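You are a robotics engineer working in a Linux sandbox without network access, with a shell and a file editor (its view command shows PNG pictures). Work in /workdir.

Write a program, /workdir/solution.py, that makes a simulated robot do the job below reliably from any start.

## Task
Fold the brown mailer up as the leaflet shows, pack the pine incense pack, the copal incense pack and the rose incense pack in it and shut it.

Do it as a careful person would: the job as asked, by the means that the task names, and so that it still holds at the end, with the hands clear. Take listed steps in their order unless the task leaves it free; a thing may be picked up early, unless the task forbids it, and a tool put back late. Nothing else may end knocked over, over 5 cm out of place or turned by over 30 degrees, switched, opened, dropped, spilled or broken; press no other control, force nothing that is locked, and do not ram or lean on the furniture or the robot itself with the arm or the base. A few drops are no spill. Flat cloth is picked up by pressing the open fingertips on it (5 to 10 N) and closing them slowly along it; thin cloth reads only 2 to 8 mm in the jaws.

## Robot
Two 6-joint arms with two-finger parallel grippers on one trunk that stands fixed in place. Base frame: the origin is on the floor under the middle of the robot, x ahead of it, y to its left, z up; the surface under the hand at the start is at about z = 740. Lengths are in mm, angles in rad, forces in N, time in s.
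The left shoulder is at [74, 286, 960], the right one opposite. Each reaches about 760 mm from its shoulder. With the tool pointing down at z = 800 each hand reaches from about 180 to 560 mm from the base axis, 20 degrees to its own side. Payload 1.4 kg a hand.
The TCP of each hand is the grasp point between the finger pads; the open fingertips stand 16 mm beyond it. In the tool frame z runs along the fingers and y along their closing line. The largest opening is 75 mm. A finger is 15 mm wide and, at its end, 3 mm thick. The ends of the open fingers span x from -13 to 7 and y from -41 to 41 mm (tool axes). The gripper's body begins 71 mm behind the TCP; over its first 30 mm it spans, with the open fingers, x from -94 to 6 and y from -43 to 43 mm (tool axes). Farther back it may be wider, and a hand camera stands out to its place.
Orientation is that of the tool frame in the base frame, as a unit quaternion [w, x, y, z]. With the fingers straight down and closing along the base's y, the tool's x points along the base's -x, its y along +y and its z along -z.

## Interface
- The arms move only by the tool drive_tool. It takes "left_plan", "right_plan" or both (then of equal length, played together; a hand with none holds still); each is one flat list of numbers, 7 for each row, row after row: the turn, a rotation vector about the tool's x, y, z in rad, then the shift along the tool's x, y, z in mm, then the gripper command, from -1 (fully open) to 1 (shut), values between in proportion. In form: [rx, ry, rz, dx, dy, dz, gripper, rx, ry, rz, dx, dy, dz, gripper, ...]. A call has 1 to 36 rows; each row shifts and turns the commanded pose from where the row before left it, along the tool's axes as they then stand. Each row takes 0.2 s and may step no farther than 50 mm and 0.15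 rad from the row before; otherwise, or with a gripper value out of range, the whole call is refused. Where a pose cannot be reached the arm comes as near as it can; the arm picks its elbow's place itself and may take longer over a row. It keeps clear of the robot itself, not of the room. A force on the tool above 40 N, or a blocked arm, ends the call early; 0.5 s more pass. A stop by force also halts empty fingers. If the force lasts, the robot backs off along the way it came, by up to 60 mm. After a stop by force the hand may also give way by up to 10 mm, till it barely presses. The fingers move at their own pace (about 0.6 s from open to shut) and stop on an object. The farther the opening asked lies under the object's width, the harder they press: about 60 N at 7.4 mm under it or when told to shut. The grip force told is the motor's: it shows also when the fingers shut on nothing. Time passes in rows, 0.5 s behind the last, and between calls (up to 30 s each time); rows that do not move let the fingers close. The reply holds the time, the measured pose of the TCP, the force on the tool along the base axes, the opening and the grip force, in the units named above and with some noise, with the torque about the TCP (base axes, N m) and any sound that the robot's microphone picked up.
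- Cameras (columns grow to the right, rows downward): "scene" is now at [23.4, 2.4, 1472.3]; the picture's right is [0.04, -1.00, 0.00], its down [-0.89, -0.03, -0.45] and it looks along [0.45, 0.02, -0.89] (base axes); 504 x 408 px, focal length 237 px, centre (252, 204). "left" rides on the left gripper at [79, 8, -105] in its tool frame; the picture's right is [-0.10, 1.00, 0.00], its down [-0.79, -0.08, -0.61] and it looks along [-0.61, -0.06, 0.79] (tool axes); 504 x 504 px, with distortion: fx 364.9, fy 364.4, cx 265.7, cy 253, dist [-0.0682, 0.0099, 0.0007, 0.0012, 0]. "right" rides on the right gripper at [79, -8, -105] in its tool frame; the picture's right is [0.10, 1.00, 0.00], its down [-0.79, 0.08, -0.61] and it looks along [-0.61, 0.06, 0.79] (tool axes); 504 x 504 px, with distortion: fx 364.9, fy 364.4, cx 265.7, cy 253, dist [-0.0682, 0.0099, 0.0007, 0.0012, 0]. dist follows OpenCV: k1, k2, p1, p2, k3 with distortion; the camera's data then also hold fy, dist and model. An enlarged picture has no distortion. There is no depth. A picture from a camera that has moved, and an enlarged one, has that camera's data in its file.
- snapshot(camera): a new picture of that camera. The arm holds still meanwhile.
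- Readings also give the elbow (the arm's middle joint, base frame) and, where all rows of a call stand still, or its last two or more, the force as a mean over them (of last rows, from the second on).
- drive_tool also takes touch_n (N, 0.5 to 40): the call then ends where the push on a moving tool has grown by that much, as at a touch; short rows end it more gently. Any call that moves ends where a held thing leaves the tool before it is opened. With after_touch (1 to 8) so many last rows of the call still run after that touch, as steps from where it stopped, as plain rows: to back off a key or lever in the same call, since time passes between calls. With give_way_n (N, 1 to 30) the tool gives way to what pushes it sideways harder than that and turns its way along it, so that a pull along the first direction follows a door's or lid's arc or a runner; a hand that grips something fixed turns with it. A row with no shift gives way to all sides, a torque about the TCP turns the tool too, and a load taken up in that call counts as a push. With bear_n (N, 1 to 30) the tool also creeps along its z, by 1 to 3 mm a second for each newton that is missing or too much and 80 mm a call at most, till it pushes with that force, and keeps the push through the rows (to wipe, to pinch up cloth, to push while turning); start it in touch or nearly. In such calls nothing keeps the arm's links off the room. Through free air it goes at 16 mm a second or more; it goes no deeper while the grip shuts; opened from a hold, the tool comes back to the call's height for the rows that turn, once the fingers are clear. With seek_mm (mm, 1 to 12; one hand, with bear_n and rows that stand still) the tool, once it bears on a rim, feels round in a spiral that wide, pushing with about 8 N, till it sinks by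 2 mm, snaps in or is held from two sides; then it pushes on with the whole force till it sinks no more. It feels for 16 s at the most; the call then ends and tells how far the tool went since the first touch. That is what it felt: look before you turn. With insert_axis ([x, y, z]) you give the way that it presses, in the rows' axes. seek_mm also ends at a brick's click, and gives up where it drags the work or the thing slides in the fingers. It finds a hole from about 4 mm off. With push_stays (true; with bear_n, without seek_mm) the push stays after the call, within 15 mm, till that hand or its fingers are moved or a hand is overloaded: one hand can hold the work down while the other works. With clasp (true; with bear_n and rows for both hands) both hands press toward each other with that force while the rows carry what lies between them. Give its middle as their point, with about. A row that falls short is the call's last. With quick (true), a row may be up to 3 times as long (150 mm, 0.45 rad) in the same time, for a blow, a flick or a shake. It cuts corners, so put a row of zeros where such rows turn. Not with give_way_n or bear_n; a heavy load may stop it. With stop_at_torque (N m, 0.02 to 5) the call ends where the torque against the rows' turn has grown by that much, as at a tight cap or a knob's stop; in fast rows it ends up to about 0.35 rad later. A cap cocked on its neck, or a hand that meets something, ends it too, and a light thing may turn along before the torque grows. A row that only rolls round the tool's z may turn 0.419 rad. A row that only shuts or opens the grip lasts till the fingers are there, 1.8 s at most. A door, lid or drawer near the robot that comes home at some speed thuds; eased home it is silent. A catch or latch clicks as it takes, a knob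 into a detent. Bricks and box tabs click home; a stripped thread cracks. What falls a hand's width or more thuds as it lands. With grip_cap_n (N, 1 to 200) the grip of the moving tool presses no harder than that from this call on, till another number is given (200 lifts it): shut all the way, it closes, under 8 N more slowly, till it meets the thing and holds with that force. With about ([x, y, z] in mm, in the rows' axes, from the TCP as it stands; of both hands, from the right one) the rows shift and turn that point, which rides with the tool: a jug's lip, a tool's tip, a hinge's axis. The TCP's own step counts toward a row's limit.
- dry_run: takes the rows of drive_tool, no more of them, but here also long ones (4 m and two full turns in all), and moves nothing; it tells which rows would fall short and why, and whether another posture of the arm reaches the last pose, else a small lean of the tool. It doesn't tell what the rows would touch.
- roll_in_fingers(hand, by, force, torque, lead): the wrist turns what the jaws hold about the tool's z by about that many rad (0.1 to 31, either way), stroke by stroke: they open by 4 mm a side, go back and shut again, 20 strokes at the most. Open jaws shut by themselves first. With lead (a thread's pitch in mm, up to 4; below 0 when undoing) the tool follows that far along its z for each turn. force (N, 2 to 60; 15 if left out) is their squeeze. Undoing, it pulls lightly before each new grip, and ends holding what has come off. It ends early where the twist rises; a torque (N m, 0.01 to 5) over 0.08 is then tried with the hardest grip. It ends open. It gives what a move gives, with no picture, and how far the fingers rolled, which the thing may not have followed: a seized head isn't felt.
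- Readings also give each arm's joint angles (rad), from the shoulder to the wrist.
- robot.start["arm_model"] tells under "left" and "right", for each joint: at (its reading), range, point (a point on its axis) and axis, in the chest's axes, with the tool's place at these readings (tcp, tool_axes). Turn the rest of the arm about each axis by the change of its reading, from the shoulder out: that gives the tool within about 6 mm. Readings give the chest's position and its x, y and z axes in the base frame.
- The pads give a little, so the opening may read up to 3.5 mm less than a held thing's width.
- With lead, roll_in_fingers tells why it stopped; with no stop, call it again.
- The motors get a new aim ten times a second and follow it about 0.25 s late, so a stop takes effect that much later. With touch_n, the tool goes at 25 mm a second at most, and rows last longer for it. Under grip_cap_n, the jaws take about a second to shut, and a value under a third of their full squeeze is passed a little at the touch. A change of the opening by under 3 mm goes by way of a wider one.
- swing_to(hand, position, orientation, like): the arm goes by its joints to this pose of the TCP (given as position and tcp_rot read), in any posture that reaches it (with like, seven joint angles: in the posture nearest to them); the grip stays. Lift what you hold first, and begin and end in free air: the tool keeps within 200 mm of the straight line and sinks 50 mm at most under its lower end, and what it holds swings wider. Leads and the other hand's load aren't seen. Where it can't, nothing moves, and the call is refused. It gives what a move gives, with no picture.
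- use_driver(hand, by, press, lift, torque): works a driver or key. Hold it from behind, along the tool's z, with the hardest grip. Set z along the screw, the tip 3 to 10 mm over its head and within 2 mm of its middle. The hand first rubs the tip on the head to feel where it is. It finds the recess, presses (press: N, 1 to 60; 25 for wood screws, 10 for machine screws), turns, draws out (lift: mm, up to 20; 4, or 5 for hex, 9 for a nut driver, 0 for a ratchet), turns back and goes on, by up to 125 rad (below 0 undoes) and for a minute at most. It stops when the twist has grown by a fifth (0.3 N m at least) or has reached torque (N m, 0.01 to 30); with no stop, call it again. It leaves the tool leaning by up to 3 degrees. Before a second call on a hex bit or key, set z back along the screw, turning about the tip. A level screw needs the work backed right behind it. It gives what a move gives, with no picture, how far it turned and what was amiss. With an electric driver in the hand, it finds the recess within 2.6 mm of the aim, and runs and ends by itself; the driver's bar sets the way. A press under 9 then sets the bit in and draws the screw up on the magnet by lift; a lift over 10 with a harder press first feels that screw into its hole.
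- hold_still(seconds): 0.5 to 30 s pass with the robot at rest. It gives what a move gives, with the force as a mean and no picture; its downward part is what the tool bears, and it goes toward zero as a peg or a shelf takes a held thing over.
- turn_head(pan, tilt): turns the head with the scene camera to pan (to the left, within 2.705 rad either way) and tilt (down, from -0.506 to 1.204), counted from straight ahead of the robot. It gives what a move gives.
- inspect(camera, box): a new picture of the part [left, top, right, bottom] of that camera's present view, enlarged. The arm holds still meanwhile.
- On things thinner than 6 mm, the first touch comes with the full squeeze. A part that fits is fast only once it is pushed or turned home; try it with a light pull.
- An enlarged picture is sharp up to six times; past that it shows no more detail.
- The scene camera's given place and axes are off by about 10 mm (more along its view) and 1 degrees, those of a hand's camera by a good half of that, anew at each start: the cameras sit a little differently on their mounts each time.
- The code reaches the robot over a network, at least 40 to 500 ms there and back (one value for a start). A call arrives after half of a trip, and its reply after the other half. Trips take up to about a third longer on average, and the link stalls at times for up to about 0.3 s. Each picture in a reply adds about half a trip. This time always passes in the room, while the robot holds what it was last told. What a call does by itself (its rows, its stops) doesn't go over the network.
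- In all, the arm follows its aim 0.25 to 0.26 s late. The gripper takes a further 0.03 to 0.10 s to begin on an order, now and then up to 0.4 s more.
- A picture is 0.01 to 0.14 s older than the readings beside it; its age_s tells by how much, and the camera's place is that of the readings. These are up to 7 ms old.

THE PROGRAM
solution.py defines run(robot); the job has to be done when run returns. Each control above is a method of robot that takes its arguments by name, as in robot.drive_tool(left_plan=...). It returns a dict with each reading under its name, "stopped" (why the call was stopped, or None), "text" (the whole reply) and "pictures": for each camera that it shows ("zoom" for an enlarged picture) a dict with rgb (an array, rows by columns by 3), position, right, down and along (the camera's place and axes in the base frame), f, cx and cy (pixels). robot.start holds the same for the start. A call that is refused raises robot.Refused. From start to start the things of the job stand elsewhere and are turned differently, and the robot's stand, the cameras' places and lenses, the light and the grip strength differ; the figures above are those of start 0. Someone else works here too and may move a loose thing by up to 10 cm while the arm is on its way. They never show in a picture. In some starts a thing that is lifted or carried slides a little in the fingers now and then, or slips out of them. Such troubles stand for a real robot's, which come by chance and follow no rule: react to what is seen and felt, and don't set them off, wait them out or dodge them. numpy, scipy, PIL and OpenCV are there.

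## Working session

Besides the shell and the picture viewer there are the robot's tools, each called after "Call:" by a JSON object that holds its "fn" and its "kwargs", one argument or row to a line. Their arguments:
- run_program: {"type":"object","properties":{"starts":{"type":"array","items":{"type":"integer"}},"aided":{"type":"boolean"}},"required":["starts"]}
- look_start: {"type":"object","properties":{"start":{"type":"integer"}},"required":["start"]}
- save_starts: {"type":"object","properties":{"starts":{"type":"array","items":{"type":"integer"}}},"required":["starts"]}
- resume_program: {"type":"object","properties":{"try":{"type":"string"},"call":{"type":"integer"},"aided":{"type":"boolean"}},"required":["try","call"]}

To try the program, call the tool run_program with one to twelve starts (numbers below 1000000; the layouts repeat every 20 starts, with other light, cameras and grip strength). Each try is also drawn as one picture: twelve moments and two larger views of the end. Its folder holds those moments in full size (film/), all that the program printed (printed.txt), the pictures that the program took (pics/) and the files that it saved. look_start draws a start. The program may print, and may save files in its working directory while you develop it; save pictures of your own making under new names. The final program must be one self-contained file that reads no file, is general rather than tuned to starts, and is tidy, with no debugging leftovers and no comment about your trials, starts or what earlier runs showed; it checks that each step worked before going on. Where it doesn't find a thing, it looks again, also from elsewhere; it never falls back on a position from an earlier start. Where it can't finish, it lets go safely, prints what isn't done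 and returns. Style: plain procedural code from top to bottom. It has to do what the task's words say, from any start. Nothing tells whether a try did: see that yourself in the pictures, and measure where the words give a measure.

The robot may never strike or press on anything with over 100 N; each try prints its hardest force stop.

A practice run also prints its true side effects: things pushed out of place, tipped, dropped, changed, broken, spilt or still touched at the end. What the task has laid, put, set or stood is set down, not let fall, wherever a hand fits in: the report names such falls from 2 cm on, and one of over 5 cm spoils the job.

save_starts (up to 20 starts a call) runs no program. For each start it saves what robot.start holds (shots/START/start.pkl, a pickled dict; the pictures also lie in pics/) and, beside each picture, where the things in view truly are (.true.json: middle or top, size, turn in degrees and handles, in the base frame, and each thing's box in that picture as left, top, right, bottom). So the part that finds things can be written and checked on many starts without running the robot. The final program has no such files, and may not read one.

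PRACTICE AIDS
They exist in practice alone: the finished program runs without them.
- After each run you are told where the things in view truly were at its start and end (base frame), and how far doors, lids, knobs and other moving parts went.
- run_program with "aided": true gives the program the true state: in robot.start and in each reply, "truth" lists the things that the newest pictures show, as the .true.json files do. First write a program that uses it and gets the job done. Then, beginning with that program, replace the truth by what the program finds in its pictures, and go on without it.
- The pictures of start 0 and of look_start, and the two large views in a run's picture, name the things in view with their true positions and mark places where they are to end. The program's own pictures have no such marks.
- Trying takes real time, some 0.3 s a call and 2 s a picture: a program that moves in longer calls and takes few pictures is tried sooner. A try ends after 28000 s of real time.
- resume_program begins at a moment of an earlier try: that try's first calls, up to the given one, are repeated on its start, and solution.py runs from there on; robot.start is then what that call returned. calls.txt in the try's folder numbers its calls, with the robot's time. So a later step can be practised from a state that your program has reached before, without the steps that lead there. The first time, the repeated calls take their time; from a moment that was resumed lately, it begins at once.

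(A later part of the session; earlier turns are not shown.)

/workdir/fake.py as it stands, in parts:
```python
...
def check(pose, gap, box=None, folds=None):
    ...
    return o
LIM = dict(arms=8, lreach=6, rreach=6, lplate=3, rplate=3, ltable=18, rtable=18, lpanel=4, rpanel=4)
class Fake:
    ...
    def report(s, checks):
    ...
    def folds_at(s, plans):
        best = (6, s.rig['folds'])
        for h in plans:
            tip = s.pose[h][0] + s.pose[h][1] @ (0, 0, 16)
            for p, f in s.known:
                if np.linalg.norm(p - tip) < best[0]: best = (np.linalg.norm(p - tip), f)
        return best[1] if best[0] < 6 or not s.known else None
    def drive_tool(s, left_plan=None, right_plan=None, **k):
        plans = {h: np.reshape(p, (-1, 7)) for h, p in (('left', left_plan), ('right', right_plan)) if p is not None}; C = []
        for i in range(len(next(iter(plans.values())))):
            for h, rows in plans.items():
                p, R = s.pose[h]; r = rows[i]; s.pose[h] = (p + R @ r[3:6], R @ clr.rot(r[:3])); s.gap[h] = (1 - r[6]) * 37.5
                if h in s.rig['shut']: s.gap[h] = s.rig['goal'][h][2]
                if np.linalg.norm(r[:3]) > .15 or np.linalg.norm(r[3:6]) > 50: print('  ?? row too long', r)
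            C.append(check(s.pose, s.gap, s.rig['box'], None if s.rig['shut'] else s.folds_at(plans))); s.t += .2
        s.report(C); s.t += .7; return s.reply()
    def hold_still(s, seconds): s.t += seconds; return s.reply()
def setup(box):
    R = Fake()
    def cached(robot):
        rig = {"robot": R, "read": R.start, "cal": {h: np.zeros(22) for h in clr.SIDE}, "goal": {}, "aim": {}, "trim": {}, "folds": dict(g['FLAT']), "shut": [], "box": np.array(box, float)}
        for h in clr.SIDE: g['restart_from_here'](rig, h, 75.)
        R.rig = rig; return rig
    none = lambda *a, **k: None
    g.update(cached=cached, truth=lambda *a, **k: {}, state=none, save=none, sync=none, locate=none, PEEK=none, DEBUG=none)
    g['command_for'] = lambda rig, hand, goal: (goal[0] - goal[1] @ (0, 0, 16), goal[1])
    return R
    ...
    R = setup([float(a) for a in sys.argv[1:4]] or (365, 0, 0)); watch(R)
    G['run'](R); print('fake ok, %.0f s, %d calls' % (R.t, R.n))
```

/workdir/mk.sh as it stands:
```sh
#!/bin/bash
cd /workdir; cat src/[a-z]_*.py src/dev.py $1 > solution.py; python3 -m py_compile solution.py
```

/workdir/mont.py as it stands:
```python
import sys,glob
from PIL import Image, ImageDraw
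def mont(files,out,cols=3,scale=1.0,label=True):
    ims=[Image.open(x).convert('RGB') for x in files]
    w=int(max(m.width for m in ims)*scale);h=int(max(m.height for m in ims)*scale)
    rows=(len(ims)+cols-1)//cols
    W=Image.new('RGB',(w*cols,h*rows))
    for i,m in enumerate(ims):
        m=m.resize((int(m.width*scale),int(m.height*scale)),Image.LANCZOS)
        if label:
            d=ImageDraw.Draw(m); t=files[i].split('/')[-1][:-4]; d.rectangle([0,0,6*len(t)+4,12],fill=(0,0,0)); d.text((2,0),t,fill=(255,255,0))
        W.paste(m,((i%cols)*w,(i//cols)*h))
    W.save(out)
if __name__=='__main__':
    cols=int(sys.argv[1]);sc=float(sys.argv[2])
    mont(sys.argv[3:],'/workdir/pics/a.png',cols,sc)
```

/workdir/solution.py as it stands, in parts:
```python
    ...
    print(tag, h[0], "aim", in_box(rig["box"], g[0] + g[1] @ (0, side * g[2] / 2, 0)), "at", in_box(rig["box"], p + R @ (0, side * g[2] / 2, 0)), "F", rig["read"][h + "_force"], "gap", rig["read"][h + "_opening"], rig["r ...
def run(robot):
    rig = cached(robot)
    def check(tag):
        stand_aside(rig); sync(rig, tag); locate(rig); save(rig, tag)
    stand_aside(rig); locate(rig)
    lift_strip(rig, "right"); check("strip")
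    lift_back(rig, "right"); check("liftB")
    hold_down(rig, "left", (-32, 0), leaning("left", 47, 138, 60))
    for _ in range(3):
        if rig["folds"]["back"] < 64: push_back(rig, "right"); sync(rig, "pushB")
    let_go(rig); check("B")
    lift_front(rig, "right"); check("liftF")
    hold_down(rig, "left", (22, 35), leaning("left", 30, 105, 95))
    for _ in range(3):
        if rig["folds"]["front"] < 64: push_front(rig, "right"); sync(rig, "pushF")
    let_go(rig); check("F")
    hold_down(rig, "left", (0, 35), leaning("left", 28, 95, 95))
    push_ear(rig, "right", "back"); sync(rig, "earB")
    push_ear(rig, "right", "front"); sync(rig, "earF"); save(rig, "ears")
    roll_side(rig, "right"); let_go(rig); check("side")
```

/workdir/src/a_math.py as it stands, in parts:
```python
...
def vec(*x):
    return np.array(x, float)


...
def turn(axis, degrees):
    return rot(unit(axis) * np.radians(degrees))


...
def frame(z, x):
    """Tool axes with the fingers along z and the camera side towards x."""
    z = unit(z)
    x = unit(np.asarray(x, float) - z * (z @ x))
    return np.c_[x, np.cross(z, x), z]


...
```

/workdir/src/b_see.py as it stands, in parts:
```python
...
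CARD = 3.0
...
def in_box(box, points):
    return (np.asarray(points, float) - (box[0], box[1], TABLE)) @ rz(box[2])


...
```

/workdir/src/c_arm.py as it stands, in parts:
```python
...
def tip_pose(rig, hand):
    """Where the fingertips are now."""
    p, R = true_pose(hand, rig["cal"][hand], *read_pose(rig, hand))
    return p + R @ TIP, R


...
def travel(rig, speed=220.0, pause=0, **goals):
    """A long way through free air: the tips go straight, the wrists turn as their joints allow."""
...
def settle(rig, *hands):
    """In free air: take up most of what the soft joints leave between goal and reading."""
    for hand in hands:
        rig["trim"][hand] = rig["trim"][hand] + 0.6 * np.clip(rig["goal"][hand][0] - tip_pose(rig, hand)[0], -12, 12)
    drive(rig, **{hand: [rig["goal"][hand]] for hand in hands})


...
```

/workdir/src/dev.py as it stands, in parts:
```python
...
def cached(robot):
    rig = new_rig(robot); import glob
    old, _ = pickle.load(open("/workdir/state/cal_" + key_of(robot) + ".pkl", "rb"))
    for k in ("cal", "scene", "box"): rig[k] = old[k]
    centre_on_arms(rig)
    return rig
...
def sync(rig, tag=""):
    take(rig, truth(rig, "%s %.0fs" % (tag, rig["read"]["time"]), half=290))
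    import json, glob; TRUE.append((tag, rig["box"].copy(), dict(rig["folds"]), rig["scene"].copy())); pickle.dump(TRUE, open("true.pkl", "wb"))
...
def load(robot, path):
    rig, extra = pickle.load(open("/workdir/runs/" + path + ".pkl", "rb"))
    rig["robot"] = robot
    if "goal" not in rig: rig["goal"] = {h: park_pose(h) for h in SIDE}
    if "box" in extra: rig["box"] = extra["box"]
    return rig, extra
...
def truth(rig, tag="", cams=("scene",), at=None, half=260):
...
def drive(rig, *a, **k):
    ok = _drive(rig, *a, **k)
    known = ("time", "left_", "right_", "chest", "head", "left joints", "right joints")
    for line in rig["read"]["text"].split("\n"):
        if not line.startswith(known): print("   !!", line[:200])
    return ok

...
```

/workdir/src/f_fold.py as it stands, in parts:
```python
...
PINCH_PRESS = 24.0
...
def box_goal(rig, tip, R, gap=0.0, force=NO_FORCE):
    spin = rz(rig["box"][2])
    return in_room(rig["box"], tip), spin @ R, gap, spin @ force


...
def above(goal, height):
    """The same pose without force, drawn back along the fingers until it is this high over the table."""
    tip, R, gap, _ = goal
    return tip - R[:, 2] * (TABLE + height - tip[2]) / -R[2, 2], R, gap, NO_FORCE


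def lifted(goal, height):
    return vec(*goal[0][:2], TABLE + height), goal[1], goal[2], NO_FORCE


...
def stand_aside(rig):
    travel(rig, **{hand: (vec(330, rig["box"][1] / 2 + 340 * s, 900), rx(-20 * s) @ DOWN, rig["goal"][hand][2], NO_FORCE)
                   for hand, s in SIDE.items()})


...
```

Call:
{"fn": "run_program", "kwargs": {
  "starts": [3,4,7],
  "aided": true
}}

```text
start 3: the program crashed; ended at 64 s after 38 calls; force stops 0; side effects: order mailer is still touched; picture: runs/032_start3/film.png
truly, at the start (base frame, mm): brown mailer middle [362.0, -10.0, 741.0], turned -93.0 degrees; pine incense pack middle [450.0, 313.0, 748.0], turned -72.0 degrees; brown mailer inside top [366.0, -10.0, 743.0], turned -93.0 degrees; copal incense pack middle [530.0, -226.0, 748.0], turned -79.0 degrees; rose incense pack middle [392.0, -311.0, 748.0], turned -89.0 degrees; brown mailer right inner wall middle [352.0, -236.0, 741.0], turned to -0.0 degrees (shut 90.0, open 0.0); brown mailer right wall top middle [353.0, -198.0, 741.0], turned to -0.0 degrees (shut 90.0, open 0.0); brown mailer right outer wall middle [355.0, -159.0, 741.0], turned to -0.0 degrees (shut 90.0, open 0.0); brown mailer right back ear middle [437.0, -145.0, 741.0], turned to 0.0 degrees (shut 90.0, open 0.0); brown mailer right front ear middle [275.0, -137.0, 741.0], turned to -0.0 degrees (shut 90.0, open 0.0); brown mailer right lid wing middle [519.0, -145.0, 741.0], turned to 0.0 degrees (shut 90.0, open 0.0); mould wall middle [377.0, -455.0, 763.0], turned -90.0 degrees; blue t-shirt middle [489.0, 640.0, 742.0], its own corners (two of the hem, then the upper outer ends) [[229.0, 822.0, 742.0], [229.0, 458.0, 743.0], [616.0, 365.0, 743.0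], [616.0, 915.0, 743.0]], the middle of its top edge [713.0, 640.0, 742.0], 100% lying open; mould wall middle [346.0, -455.0, 763.0], turned -90.0 degrees; mould wall middle [408.0, -455.0, 763.0], turned -90.0 degrees; mould wall middle [315.0, -455.0, 763.0], turned -90.0 degrees
truly, at the end (base frame, mm): brown mailer middle [365.0, -13.0, 741.0], turned -92.0 degrees; pine incense pack middle [450.0, 313.0, 748.0], turned -72.0 degrees; brown mailer inside top [369.0, -13.0, 743.0], turned -92.0 degrees; copal incense pack middle [531.0, -210.0, 748.0], turned -79.0 degrees; rose incense pack middle [392.0, -311.0, 748.0], turned -89.0 degrees; brown mailer front wall middle [282.0, -10.0, 742.0], turned to 0.1 degrees (shut 90.0, open 0.0); brown mailer right lid wing middle [524.0, -146.0, 742.0], turned to 0.1 degrees (shut 90.0, open 0.0); brown mailer right back ear middle [442.0, -146.0, 742.0], turned to 0.7 degrees (shut 90.0, open 0.0); brown mailer lid middle [529.0, -18.0, 742.0], turned to 0.0 degrees (shut 90.0, open 0.0); brown mailer back wall middle [448.0, -16.0, 741.0], turned to -0.0 degrees (shut 90.0, open 0.0); brown mailer left front ear middle [288.0, 120.0, 742.0], turned to 0.0 degrees (shut 90.0, open 0.0); brown mailer right front ear middle [280.0, -141.0, 742.0], turned to 0.5 degrees (shut 90.0, open 0.0); brown mailer left outer wall middle [370.0, 136.0, 742.0], turned to 0.1 degrees (shut 90.0, open 0.0); brown mailer tuck flap middle [607.0, -20.0, 742.0], turned to -0.0 degrees (shut 90.0, open 0.0); brown mailer right outer wall middle [360.0, -162.0, 742.0], turned to 0.1 degrees (shut 90.0, open 0.0); brown mailer left back ear middle [450.0, 115.0, 742.0], turned to 0.0 degrees (shut 90.0, open 0.0)
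truly, parts that move: brown mailer right inner wall turns from 90 (shut) to 0 (open) degrees: -0 at the start, -0 to 50.1 on the way, 20 at the end; brown mailer right wall top turns from 90 (shut) to 0 (open) degrees: -0 at the start, -1.6 to -0 on the way, -0 at the end; brown mailer right outer wall turns from 90 (shut) to 0 (open) degrees: -0 at the start, -0.1 to 0.2 on the way, 0.1 at the end; brown mailer right back ear turns from 90 (shut) to 0 (open) degrees: 0 at the start, 0 to 0.7 on the way, 0.7 at the end; brown mailer right front ear turns from 90 (shut) to 0 (open) degrees: -0 at the start, -0 to 0.5 on the way, 0.5 at the end; brown mailer right lid wing turns from 90 (shut) to 0 (open) degrees: 0 at the start, 0 to 0.1 on the way, 0.1 at the end; brown mailer left inner wall turns from 90 (shut) to 0 (open) degrees: -0 at the start, -0 to -0 on the way, 0 at the end; brown mailer left wall top turns from 90 (shut) to 0 (open) degrees: -0 at the start, -0 to -0 on the way, 0 at the end
oached as far as the arm can: row 1 (row 1: the arm would meet the robot's body; short by 34.0 mm and 0.105 rad)
   push back short 130.3 miss [-112.1   -0.4  114.2] [4.1, -0.6, -2.0] [-3.7  0.1 -0.6]
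   !! left hand out of reach, approached as far as the arm can: row 1 (row 1: the arm would meet the robot's body; short by 13.0 mm and 0.035 rad)
   push back short 119.1 miss [-103.     0.3  102.2] [4.6, -1.3, -2.2] [-6.7  0.1 -0.1]
   !! left hand out of reach, approached as far as the arm can: row 1 (row 1: the arm would meet the robot's body; short by 15.0 mm and 0.052 rad)
   push back short 103.9 miss [-89.1  -0.5  93. ] [4.5, -0.7, -2.1] [-9.6  0.2  0.4]
   !! left hand out of reach, approached as far as the arm can: row 1 (row 1: the arm would meet the robot's body; short by 14.0 mm and 0.052 rad)
      peek | Rbe=0.7 | 365 -13 741 yaw -92 tilt 0
Traceback (most recent call last):
  File "solution.py", line 1068, in run
    if rig["folds"]["back"] < 64: push_back(rig, "right"); sync(rig, "pushB")
                                  ~~~~~~~~~^^^^^^^^^^^^^^
  File "solution.py", line 906, in push_back
    push_fold(rig, side, "back", spot, axes, 128 if reach < 90 else 80)
    ~~~~~~~~~^^^^^^^^^^^^^^^^^^^^^^^^^^^^^^^^^^^^^^^^^^^^^^^^^^^^^^^^^^
  File "solution.py", line 872, in push_fold
    drive_held(rig, 160, hand, [push_goal(rig, name, spot, axes(a), a, 0.6 * crease_moment(name, rest, a), riding) for a in angles])
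    ~~~~~~~~~~^^^^^^^^^^^^^^^^^^^^^^^^^^^^^^^^^^^^^^^^^^^^^^^^^^^^^^^^^^^^^^^^^^^^^^^^^^^^^^^^^^^^^^^^^^^^^^^^^^^^^^^^^^^^^^^^^^^^^^
  File "solution.py", line 801, in drive_held
    return drive(rig, speed, **options, **{hand: path, rig["hold"][0]: [holding(rig, goal[3]) for goal in path]})
  File "solution.py", line 1046, in drive
    ok = _drive(rig, *a, **k)
  File "solution.py", line 541, in drive
    rig["read"] = rig["robot"].drive_tool(**plans, **({"grip_cap_n": cap} if cap else {}))
                  ~~~~~~~~~~~~~~~~~~~~~~~^^^^^^^^^^^^^^^^^^^^^^^^^^^^^^^^^^^^^^^^^^^^^^^^^
Refused: row 1 steps farther than a row can; nothing moved

start 4: the program crashed; ended at 65 s after 38 calls; force stops 0; side effects: order mailer is still touched; picture: runs/032_start4/film.png
truly, at the start (base frame, mm): brown mailer middle [353.0, -4.0, 741.0], turned -89.0 degrees; pine incense pack middle [460.0, 311.0, 748.0], turned -107.0 degrees; brown mailer inside top [357.0, -3.0, 743.0], turned -89.0 degrees; copal incense pack middle [556.0, -210.0, 748.0], turned -102.0 degrees; rose incense pack middle [509.0, -299.0, 748.0], turned 102.0 degrees; mould wall middle [315.0, -455.0, 763.0], turned -90.0 degrees; mould wall middle [346.0, -455.0, 763.0], turned -90.0 degrees; mould wall middle [377.0, -455.0, 763.0], turned -90.0 degrees; mould wall middle [408.0, -455.0, 763.0], turned -90.0 degrees; rammer middle [446.0, -455.0, 771.0], turned -90.0 degrees; parts rack middle [420.0, -455.0, 749.0], turned -90.0 degrees; rammer middle [486.0, -455.0, 771.0], turned -90.0 degrees; brown mailer left front ear middle [270.0, 126.0, 741.0], turned to -0.0 degrees (shut 90.0, open 0.0); brown mailer front wall middle [271.0, -5.0, 741.0], turned to -0.0 degrees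 (shut 90.0, open 0.0); rammer middle [526.0, -455.0, 771.0], turned -90.0 degrees; brown mailer left outer wall middle [351.0, 145.0, 741.0], turned to -0.0 degrees (shut 90.0, open 0.0)
truly, at the end (base frame, mm): brown mailer middle [356.0, -6.0, 741.0], turned -88.0 degrees; pine incense pack middle [460.0, 311.0, 748.0], turned -107.0 degrees; brown mailer inside top [360.0, -6.0, 743.0], turned -88.0 degrees; copal incense pack middle [556.0, -210.0, 748.0], turned -102.0 degrees; rose incense pack middle [509.0, -299.0, 748.0], turned 102.0 degrees; brown mailer front wall middle [273.0, -9.0, 742.0], turned to 0.1 degrees (shut 90.0, open 0.0); brown mailer right lid wing middle [523.0, -129.0, 742.0], turned to 0.1 degrees (shut 90.0, open 0.0); brown mailer right back ear middle [441.0, -134.0, 742.0], turned to 0.5 degrees (shut 90.0, open 0.0); brown mailer lid middle [520.0, -1.0, 742.0], turned to -0.0 degrees (shut 90.0, open 0.0); brown mailer back wall middle [439.0, -4.0, 742.0], turned to 0.0 degrees (shut 90.0, open 0.0); brown mailer left front ear middle [270.0, 122.0, 742.0], turned to 0.0 degrees (shut 90.0, open 0.0); brown mailer left outer wall middle [351.0, 143.0, 741.0], turned to 0.0 degrees (shut 90.0, open 0.0); brown mailer right front ear middle [279.0, -140.0, 742.0], turned to 0.4 degrees (shut 90.0, open 0.0); brown mailer tuck flap middle [598.0, 2.0, 742.0], turned to -0.0 degrees (shut 90.0, open 0.0); brown mailer right outer wall middle [361.0, -155.0, 741.0], turned to 0.0 degrees (shut 90.0, open 0.0); brown mailer left back ear middle [433.0, 127.0, 742.0], turned to 0.0 degrees (shut 90.0, open 0.0)
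truly, parts that move: brown mailer left front ear turns from 90 (shut) to 0 (open) degrees: -0 at the start, -0 to -0 on the way, 0 at the end; brown mailer front wall turns from 90 (shut) to 0 (open) degrees: -0 at the start, -0 to 0.1 on the way, 0.1 at the end; brown mailer left outer wall turns from 90 (shut) to 0 (open) degrees: -0 at the start, -0 to -0 on the way, 0 at the end; brown mailer left inner wall turns from 90 (shut) to 0 (open) degrees: -0 at the start, -0 to -0 on the way, 0 at the end; brown mailer right inner wall turns from 90 (shut) to 0 (open) degrees: -0 at the start, -0 to 49.4 on the way, 17.1 at the end; brown mailer left wall top turns from 90 (shut) to 0 (open) degrees: -0 at the start, -0 to -0 on the way, -0 at the end; brown mailer right wall top turns from 90 (shut) to 0 (open) degrees: -0 at the start, -1.5 to 0.1 on the way, 0 at the end; brown mailer right outer wall turns from 90 (shut) to 0 (open) degrees: -0 at the start, -0.1 to 0.1 on the way, 0 at the end
ach, approached as far as the arm can: row 1 (row 1: the arm would meet the robot's body; short by 32.0 mm and 0.105 rad)
   push back short 130.6 miss [-112.6    0.6  113.2] [1.7, -1.0, -1.6] [-3.7 -0.2 -0.6]
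   !! left hand out of reach, approached as far as the arm can: row 1 (row 1: the arm would meet the robot's body; short by 13.0 mm and 0.052 rad)
   push back short 117.7 miss [-102.     2.1   99.4] [6.7, -0.9, -2.9] [-6.7 -0.3 -0.1]
   !! left hand out of reach, approached as far as the arm can: row 1 (row 1: the arm would meet the robot's body; short by 15.0 mm and 0.052 rad)
   push back short 102.9 miss [-88.2  -0.3  92.2] [0.6, 0.7, -1.6] [-9.6 -0.5  0.4]
   !! left hand out of reach, approached as far as the arm can: row 1 (row 1: the arm would meet the robot's body; short by 13.0 mm and 0.035 rad)
      peek |  | 356 -6 741 yaw -88 tilt 0
Traceback (most recent call last):
  File "solution.py", line 1068, in run
    if rig["folds"]["back"] < 64: push_back(rig, "right"); sync(rig, "pushB")
                                  ~~~~~~~~~^^^^^^^^^^^^^^
  File "solution.py", line 906, in push_back
    push_fold(rig, side, "back", spot, axes, 128 if reach < 90 else 80)
    ~~~~~~~~~^^^^^^^^^^^^^^^^^^^^^^^^^^^^^^^^^^^^^^^^^^^^^^^^^^^^^^^^^^
  File "solution.py", line 872, in push_fold
    drive_held(rig, 160, hand, [push_goal(rig, name, spot, axes(a), a, 0.6 * crease_moment(name, rest, a), riding) for a in angles])
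    ~~~~~~~~~~^^^^^^^^^^^^^^^^^^^^^^^^^^^^^^^^^^^^^^^^^^^^^^^^^^^^^^^^^^^^^^^^^^^^^^^^^^^^^^^^^^^^^^^^^^^^^^^^^^^^^^^^^^^^^^^^^^^^^^
  File "solution.py", line 801, in drive_held
    return drive(rig, speed, **options, **{hand: path, rig["hold"][0]: [holding(rig, goal[3]) for goal in path]})
  File "solution.py", line 1046, in drive
    ok = _drive(rig, *a, **k)
  File "solution.py", line 541, in drive
    rig["read"] = rig["robot"].drive_tool(**plans, **({"grip_cap_n": cap} if cap else {}))
                  ~~~~~~~~~~~~~~~~~~~~~~~^^^^^^^^^^^^^^^^^^^^^^^^^^^^^^^^^^^^^^^^^^^^^^^^^
Refused: row 1 steps farther than a row can; nothing moved

start 7: the program crashed; ended at 64 s after 38 calls; force stops 0; side effects: order mailer is still touched; picture: runs/032_start7/film.png
truly, at the start (base frame, mm): brown mailer middle [365.0, 4.0, 741.0], turned -93.0 degrees; pine incense pack middle [396.0, 336.0, 748.0], turned -79.0 degrees; brown mailer inside top [369.0, 4.0, 743.0], turned -93.0 degrees; copal incense pack middle [611.0, -210.0, 748.0], turned -64.0 degrees; rose incense pack middle [531.0, -310.0, 748.0], turned 91.0 degrees; mould wall middle [315.0, -455.0, 763.0], turned -90.0 degrees; mould wall middle [346.0, -455.0, 763.0], turned -90.0 degrees; brown mailer left front ear middle [290.0, 138.0, 741.0], turned to -0.0 degrees (shut 90.0, open 0.0); mould wall middle [377.0, -455.0, 763.0], turned -90.0 degrees; brown mailer front wall middle [282.0, 8.0, 741.0], turned to 0.0 degrees (shut 90.0, open 0.0); mould wall middle [408.0, -455.0, 763.0], turned -90.0 degrees; brown mailer left outer wall middle [372.0, 153.0, 741.0], turned to -0.0 degrees (shut 90.0, open 0.0); brown mailer left wall top middle [374.0, 192.0, 741.0],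 turned to -0.0 degrees (shut 90.0, open 0.0); rammer middle [446.0, -455.0, 771.0], turned -90.0 degrees; parts rack middle [420.0, -455.0, 749.0], turned -90.0 degrees; brown mailer left inner wall middle [375.0, 230.0, 741.0], turned to -0.0 degrees (shut 90.0, open 0.0)
truly, at the end (base frame, mm): brown mailer middle [367.0, 1.0, 741.0], turned -92.0 degrees; pine incense pack middle [396.0, 336.0, 748.0], turned -79.0 degrees; brown mailer inside top [371.0, 1.0, 743.0], turned -92.0 degrees; copal incense pack middle [611.0, -210.0, 748.0], turned -64.0 degrees; rose incense pack middle [531.0, -310.0, 748.0], turned 91.0 degrees; brown mailer front wall middle [284.0, 3.0, 742.0], turned to 0.0 degrees (shut 90.0, open 0.0); brown mailer right lid wing middle [526.0, -132.0, 742.0], turned to 0.1 degrees (shut 90.0, open 0.0); brown mailer right back ear middle [444.0, -133.0, 742.0], turned to 0.9 degrees (shut 90.0, open 0.0); brown mailer lid middle [531.0, -4.0, 742.0], turned to 0.2 degrees (shut 90.0, open 0.0); brown mailer left front ear middle [290.0, 134.0, 742.0], turned to 0.0 degrees (shut 90.0, open 0.0); brown mailer back wall middle [450.0, -2.0, 742.0], turned to 0.0 degrees (shut 90.0, open 0.0); brown mailer left outer wall middle [372.0, 150.0, 741.0], turned to 0.0 degrees (shut 90.0, open 0.0); brown mailer right front ear middle [282.0, -127.0, 742.0], turned to 0.2 degrees (shut 90.0, open 0.0); brown mailer tuck flap middle [609.0, -7.0, 742.0], turned to -0.5 degrees (shut 90.0, open 0.0); brown mailer right outer wall middle [362.0, -148.0, 741.0], turned to 0.0 degrees (shut 90.0, open 0.0); brown mailer left back ear middle [452.0, 129.0, 742.0], turned to 0.0 degrees (shut 90.0, open 0.0)
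truly, parts that move: brown mailer left front ear turns from 90 (shut) to 0 (open) degrees: -0 at the start, -0 to -0 on the way, 0 at the end; brown mailer front wall turns from 90 (shut) to 0 (open) degrees: 0 at the start, 0 to 0 on the way, 0 at the end; brown mailer left outer wall turns from 90 (shut) to 0 (open) degrees: -0 at the start, -0 to -0 on the way, 0 at the end; brown mailer left wall top turns from 90 (shut) to 0 (open) degrees: -0 at the start, -0 to -0 on the way, 0 at the end; brown mailer left inner wall turns from 90 (shut) to 0 (open) degrees: -0 at the start, -0 to -0 on the way, 0 at the end; brown mailer right inner wall turns from 90 (shut) to 0 (open) degrees: -0 at the start, -0 to 49.5 on the way, 19.6 at the end; brown mailer right wall top turns from 90 (shut) to 0 (open) degrees: -0 at the start, -1.2 to 0.4 on the way, 0 at the end; brown mailer right outer wall turns from 90 (shut) to 0 (open) degrees: -0 at the start, -0.1 to 0.2 on the way, 0 at the end
pproached as far as the arm can: row 1 (row 1: the arm would meet the robot's body; short by 34.0 mm and 0.105 rad)
   push back short 130.6 miss [-112.7    0.4  113. ] [-2.6, 0.8, -0.2] [-3.7  0.2 -0.6]
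   !! left hand out of reach, approached as far as the arm can: row 1 (row 1: the arm would meet the robot's body; short by 13.0 mm and 0.052 rad)
   push back short 117.0 miss [-101.2    0.    99.8] [5.6, 0.5, -3.5] [-6.7  0.3 -0.1]
   !! left hand out of reach, approached as far as the arm can: row 1 (row 1: the arm would meet the robot's body; short by 15.0 mm and 0.052 rad)
   push back short 101.0 miss [-86.6  -1.3  90.7] [0.8, -0.4, -2.2] [-9.6  0.4  0.4]
   !! left hand out of reach, approached as far as the arm can: row 1 (row 1: the arm would meet the robot's body; short by 14.0 mm and 0.052 rad)
      peek | Rbe=0.9 | 367 1 741 yaw -92 tilt 0
Traceback (most recent call last):
  File "solution.py", line 1068, in run
    if rig["folds"]["back"] < 64: push_back(rig, "right"); sync(rig, "pushB")
                                  ~~~~~~~~~^^^^^^^^^^^^^^
  File "solution.py", line 906, in push_back
    push_fold(rig, side, "back", spot, axes, 128 if reach < 90 else 80)
    ~~~~~~~~~^^^^^^^^^^^^^^^^^^^^^^^^^^^^^^^^^^^^^^^^^^^^^^^^^^^^^^^^^^
  File "solution.py", line 872, in push_fold
    drive_held(rig, 160, hand, [push_goal(rig, name, spot, axes(a), a, 0.6 * crease_moment(name, rest, a), riding) for a in angles])
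    ~~~~~~~~~~^^^^^^^^^^^^^^^^^^^^^^^^^^^^^^^^^^^^^^^^^^^^^^^^^^^^^^^^^^^^^^^^^^^^^^^^^^^^^^^^^^^^^^^^^^^^^^^^^^^^^^^^^^^^^^^^^^^^^^
  File "solution.py", line 801, in drive_held
    return drive(rig, speed, **options, **{hand: path, rig["hold"][0]: [holding(rig, goal[3]) for goal in path]})
  File "solution.py", line 1046, in drive
    ok = _drive(rig, *a, **k)
  File "solution.py", line 541, in drive
    rig["read"] = rig["robot"].drive_tool(**plans, **({"grip_cap_n": cap} if cap else {}))
                  ~~~~~~~~~~~~~~~~~~~~~~~^^^^^^^^^^^^^^^^^^^^^^^^^^^^^^^^^^^^^^^^^^^^^^^^^
Refused: row 1 steps farther than a row can; nothing moved
```

```bash
cd /workdir; head -c 2500 runs/032_start3/printed.txt; ls runs/032_start3/pics
```

```text
   locate [-1.2 -1.  -0.1] 249 124
   pinch gap 71.0 64.8 [-2.2, -3.5, 23.2]
      peek | Ri=50.1 | 361 -12 742 yaw -92 tilt 0
strip 24s | Ri=20.0 Rt=-0.9 | 361 -12 742 yaw -92 tilt 0
   locate [-0.5 -0.1  0.3] 253 113
   pinch gap 71.3 35.4 [-3.0, 1.5, 18.6]
      peek | Rbe=0.7 Ri=20.0 | 362 -12 742 yaw -92 tilt 0
liftB 48s | Ri=20.0 | 365 -13 742 yaw -92 tilt 0
   locate [ 3.5 -1.   0.6] 171 99
   !! left hand out of reach, approached as far as the arm can: row 5 (row 5: the arm would meet the robot's body; short by 8.0 mm and 0.035 rad)
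   !! left hand out of reach, approached as far as the arm can: row 1 (row 1: the arm would meet the robot's body; short by 34.0 mm and 0.105 rad)
   push back short 130.3 miss [-112.1   -0.4  114.2] [4.1, -0.6, -2.0] [-3.7  0.1 -0.6]
   !! left hand out of reach, approached as far as the arm can: row 1 (row 1: the arm would meet the robot's body; short by 13.0 mm and 0.035 rad)
   push back short 119.1 miss [-103.     0.3  102.2] [4.6, -1.3, -2.2] [-6.7  0.1 -0.1]
   !! left hand out of reach, approached as far as the arm can: row 1 (row 1: the arm would meet the robot's body; short by 15.0 mm and 0.052 rad)
   push back short 103.9 miss [-89.1  -0.5  93. ] [4.5, -0.7, -2.1] [-9.6  0.2  0.4]
   !! left hand out of reach, approached as far as the arm can: row 1 (row 1: the arm would meet the robot's body; short by 14.0 mm and 0.052 rad)
      peek | Rbe=0.7 | 365 -13 741 yaw -92 tilt 0
Traceback (most recent call last):
  File "solution.py", line 1068, in run
    if rig["folds"]["back"] < 64: push_back(rig, "right"); sync(rig, "pushB")
                                  ~~~~~~~~~^^^^^^^^^^^^^^
  File "solution.py", line 906, in push_back
    push_fold(rig, side, "back", spot, axes, 128 if reach < 90 else 80)
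    ~~~~~~~~~^^^^^^^^^^^^^^^^^^^^^^^^^^^^^^^^^^^^^^^^^^^^^^^^^^^^^^^^^^
  File "solution.py", line 872, in push_fold
    drive_held(rig, 160, hand, [push_goal(rig, name, spot, axes(a), a, 0.6 * crease_moment(name, rest, a), riding) for a in angles])
    ~~~~~~~~~~^^^^^^^^^^^^^^^^^^^^^^^^^^^^^^^^^^^^^^^^^^^^^^^^^^^^^^^^^^^^^^^^^^^^^^^^^^^^^^^^^^^^^^^^^^^^^^^^^^^^^^^^^^^^^^^^^^^^^^
  File "solution.py", line 801, in drive_held
    return drive(rig, speed, **options, **{hand: path, rig["hold"][0]: [holding(000_left.json
000_left.png
000_right.json
000_right.png
000_scene.json
000_scene.png
002_zoom.json
002_zoom.png
011_zoom.json
011_zoom.png
016_zoom.json
016_zoom.png
017_zoom.json
017_zoom.png
026_zoom.json
026_zoom.png
031_zoom.json
031_zoom.png
032_zoom.json
032_zoom.png
045_zoom.json
045_zoom.png
```

View /workdir/runs/032_start3/film.png

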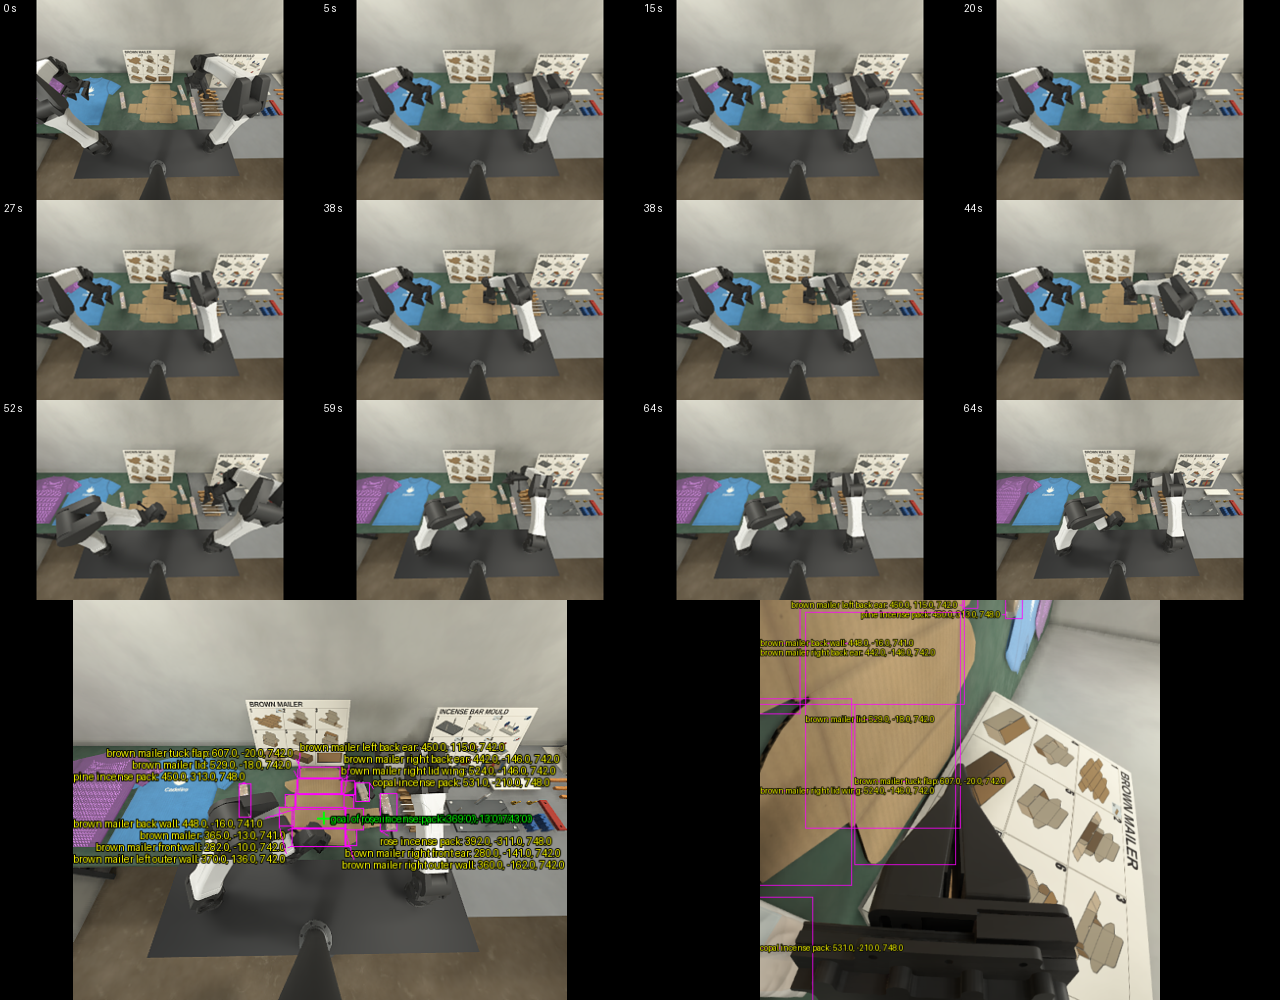

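```bash
cd /workdir; for s in 4 7; do head -9 runs/032_start$s/printed.txt; done; python3 mont.py 2 1.3 runs/032_start3/pics/011_zoom.png runs/032_start3/pics/026_zoom.png runs/032_start3/pics/031_zoom.png runs/032_start4/pics/026_zoom.png
```

```text
   locate [-1.1 -1.1 -0. ] 258 121
   pinch gap 65.4 65.2 [-0.5, -1.9, 22.1]
      peek | Ri=49.4 | 353 -6 742 yaw -89 tilt 0
strip 23s | Ri=17.1 Rt=-1.5 | 353 -6 742 yaw -89 tilt 0
   locate [-0.1 -0.2  0.1] 257 116
   pinch gap 68.9 29.9 [-1.8, 1.7, 20.5]
      peek | Ri=17.1 | 355 -6 742 yaw -88 tilt 0
liftB 48s | Ri=17.1 | 356 -6 742 yaw -88 tilt 0
   locate [ 2.1 -1.   0.8] 176 103
   locate [-1.4 -0.9 -0.1] 223 114
   pinch gap 67.2 65.3 [-3.2, -4.5, 21.7]
      peek | Ri=49.5 | 364 1 742 yaw -93 tilt 0
strip 24s | Ri=19.6 Rt=-0.9 | 364 1 742 yaw -93 tilt 0
   locate [-0.6 -0.4  0.2] 222 107
   pinch gap 72.6 32.0 [-5.4, 0.6, 22.4]
      peek | Rbe=0.9 Ri=19.6 TUCK=-0.7 | 365 1 742 yaw -92 tilt 0
liftB 48s | Ri=19.6 | 367 1 742 yaw -92 tilt 0
   locate [ 2.7 -1.2  0.7] 169 92
```

View /workdir/pics/a.png

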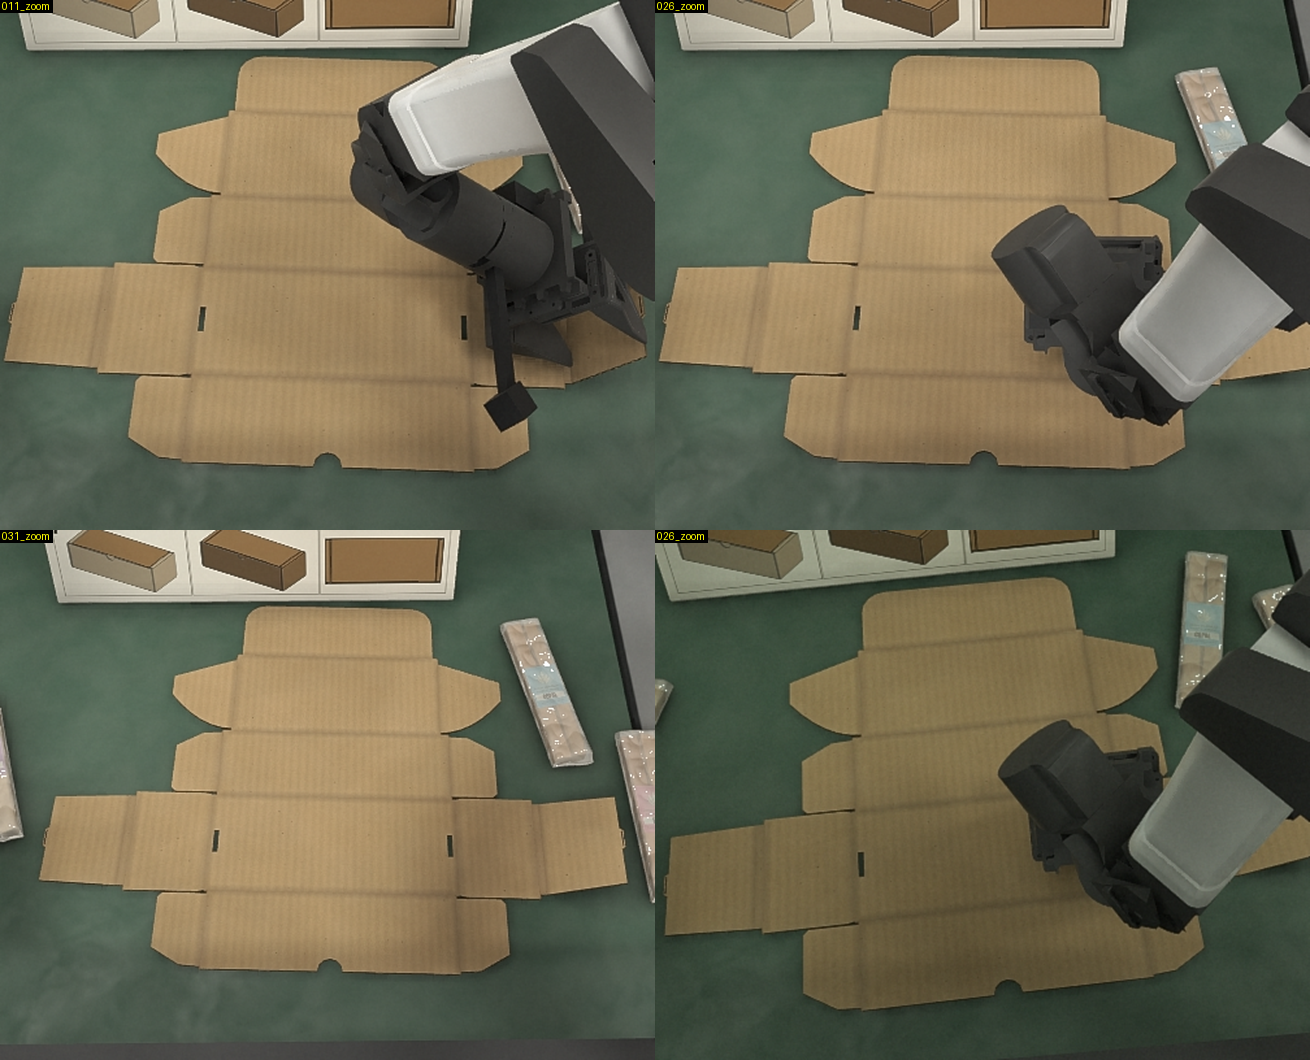

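```bash
cd /workdir; python3 - <<'EOF'
import json,glob
f=glob.glob('shots/3/pics/*scene*.true.json')+glob.glob('shots/3/*scene*.true.json')
T=json.load(open(f[0]))
for t in (T if isinstance(T,list) else T['things']):
    if 'mailer' in t['name']: print({k:v for k,v in t.items() if k not in ('box',)})
EOF
cat runs/032_start3/calls.txt | head -50 | cut -c1-150
```

```text
{'name': 'brown mailer', 'centre': [362.0, -10.0, 741.0], 'size': [226.0, 95.0, 3.0], 'yaw': -93.0, 'tilt': 0, 'foot_top_z': [740.0, 743.0]}
{'name': 'brown mailer inside', 'top': [366.0, -10.0, 743.0], 'size': [182.0, 68.0], 'yaw': -93.0}
{'name': 'brown mailer right inner wall', 'centre': [352.0, -236.0, 741.0], 'handles': [[350.0, -263.0, 741.0]], 'moves': 'turns', 'axis': [-1.0, 0.05, 0.0], 'pivot': [353.0, -201.0, 741.0], 'now': -0.0, 'shut_open': [90.0, 0.0]}
{'name': 'brown mailer right wall top', 'centre': [353.0, -198.0, 741.0], 'moves': 'turns', 'axis': [-1.0, 0.05, 0.0], 'pivot': [353.0, -194.0, 741.0], 'now': -0.0, 'shut_open': [90.0, 0.0]}
{'name': 'brown mailer right outer wall', 'centre': [355.0, -159.0, 741.0], 'moves': 'turns', 'axis': [-1.0, 0.05, 0.0], 'pivot': [357.0, -123.0, 741.0], 'now': -0.0, 'shut_open': [90.0, 0.0]}
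{'name': 'brown mailer right back ear', 'centre': [437.0, -145.0, 741.0], 'handles': [[433.0, -159.0, 741.0]], 'moves': 'turns', 'axis': [-1.0, 0.05, 0.0], 'pivot': [440.0, -124.0, 741.0], 'now': 0.0, 'shut_open': [90.0, 0.0]}
{'name': 'brown mailer right front ear', 'centre': [275.0, -137.0, 741.0], 'handles': [[277.0, -152.0, 741.0]], 'moves': 'turns', 'axis': [-1.0, 0.05, 0.0], 'pivot': [273.0, -116.0, 741.0], 'now': -0.0, 'shut_open': [90.0, 0.0]}
{'name': 'brown mailer right lid wing', 'centre': [519.0, -145.0, 741.0], 'handles': [[525.0, -174.0, 741.0]], 'moves': 'turns', 'axis': [-1.0, 0.05, 0.0], 'pivot': [520.0, -120.0, 741.0], 'now': 0.0, 'shut_open': [90.0, 0.0]}
1 1.8 s drive_tool
2 1.9 s inspect
3 3.8 s drive_tool
4 5.0 s drive_tool
5 5.9 s drive_tool
6 8.3 s drive_tool
7 14.9 s drive_tool
8 18.2 s drive_tool
9 18.3 s inspect
10 20.1 s drive_tool
11 21.7 s drive_tool
12 23.5 s drive_tool
13 23.6 s inspect
14 23.8 s inspect
15 26.9 s drive_tool
16 28.1 s drive_tool
17 28.9 s drive_tool
18 31.3 s drive_tool
19 37.9 s drive_tool
20 40.7 s drive_tool
21 40.8 s inspect
22 42.5 s drive_tool
23 44.1 s drive_tool
24 47.5 s drive_tool
25 47.6 s inspect
26 47.7 s inspect
27 52.4 s drive_tool
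28 53.8 s drive_tool
29 54.6 s drive_tool
30 56.2 s drive_tool
31 58.7 s drive_tool
32 60.3 s drive_tool
33 61.2 s drive_tool
34 62.0 s drive_tool
35 62.8 s drive_tool
36 63.6 s drive_tool
37 63.7 s inspect
```

```bash
cd /workdir
python3 - <<'EOF'
s=open('src/dev.py').read()
s+='''

def run(robot):
    try: main(robot)
    except Exception as e:
        import traceback; print("EXC", repr(e), [(f.name, f.lineno) for f in traceback.extract_tb(e.__traceback__)][1:5])
'''
open('src/dev.py','w').write(s)
s=open('fake.py').read()
s=s.replace("G['run'](R)","G['main'](R)")
s=s.replace("""    g['command_for'] = lambda""","""    R.command = g['command_for']; g['command_for'] = lambda""")
s=s.replace("""        s.report(C); s.t += .7""","""        for h in plans:
            goal = s.rig['goal'][h]
            if goal[3].any():
                o = check({h: s.command(dict(s.rig, cal={h: np.zeros(22)}), h, goal)}, s.gap)
                C[-1].update({k: (v[0], v[1] + '*') for k, v in o.items() if k[1:] in ('plate', 'reach') and v[0] < C[-1][k][0]})
        s.report(C); s.t += .7""")
s=s.replace("lplate=3, rplate=3","lplate=10, rplate=10")
open('fake.py','w').write(s)
EOF
cat > e.py <<'EOF'
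def diag(rig, hand, edge, outward, camera, roll, cap, out=3.5):
    outward = vec(*outward, 0)
    axis, upright = np.cross(outward, (0, 0, 1)), frame((0, 0, -1), (*camera, 0))
    def rolled(angle, inner_tip, gap, press):
        spin = turn(axis, angle)
        return box_goal(rig, inner_tip + spin @ outward * gap / 2, spin @ upright, gap, vec(0, 0, -press))
    def show(tag):
        p, R = tip_pose(rig, hand); gap = rig["read"][hand + "_opening"]
        tips = sorted([in_box(rig["box"], p + R[:, 1] * k * gap / 2) for k in (-1, 1)], key=lambda t: t @ outward)
        print(tag, tips[0], tips[1], gap, rig["read"][hand + "_force"], end=" "); truth(rig, cams=(hand,))
    start = vec(*edge, CARD) - (75 - out) * outward
    over = rolled(-2.5, start, 75.0, 0)
    travel(rig, **{hand: lifted(over, 60)})
    drive(rig, **{hand: [lifted(over, 9)]})
    settle(rig, hand); show("over")
    drive(rig, 50, **{hand: [over, rolled(-2.5, start, 75.0, PINCH_PRESS)]}); show("press")
    rig["shut"] = [hand]
    drive(rig, cap=cap, pause=1, **{hand: [rig["goal"][hand]]}); show("shut")
    pivot = start + 1.5 * outward
    for a in (4, 10, 20, 32, roll):
        drive(rig, 70, **{hand: [rolled(a, pivot, 71.0, PINCH_PRESS)]}); show("roll %d" % a)
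        if rig["read"][hand + "_opening"] < 58: break
    drive(rig, 140, **{hand: [rolled(a * 0.6, pivot, 71.0, PINCH_PRESS), rolled(a * 0.35, pivot, 71.0, 10)]})
    rig["shut"] = []
    last = rolled(a * 0.35, pivot + (0, 0, 3), 75.0, 0)
    drive(rig, 140, pause=0, cap=200, **{hand: [last, above(last, 80)]})
def main(robot):
    rig = cached(robot)
    stand_aside(rig)
    diag(rig, "right", (116.2, -124), (1, 0), (0, -1), 48, 9 if rig["box"][0] > 358 else 16)
    stand_aside(rig); sync(rig, "end")
EOF
./mk.sh e.py; python3 fake.py
```

```text
over [  44.7 -124.    10.6] [ 119.6 -124.     7.4] 75.0 [0, 0, 0] press [  44.7 -124.     3. ] [ 119.6 -124.    -0.3] 75.0 [0, 0, 0] shut [  44.7 -124.     3. ] [ 119.6 -124.    -0.3] 75.0 [0, 0, 0] roll 4 [  46.2 -124.     3. ] [ 117. -124.    8.] 71.0 [0, 0, 0] roll 10 [  46.2 -124.     3. ] [ 116.1 -124.    15.3] 71.0 [0, 0, 0] roll 20 [  46.2 -124.     3. ] [ 112.9 -124.    27.3] 71.0 [0, 0, 0] roll 32 [  46.2 -124.     3. ] [ 106.4 -124.    40.6] 71.0 [0, 0, 0] roll 48 [  46.2 -124.     3. ] [  93.7 -124.    55.8] 71.0 [0, 0, 0] fake ok, 24 s, 14 calls
```

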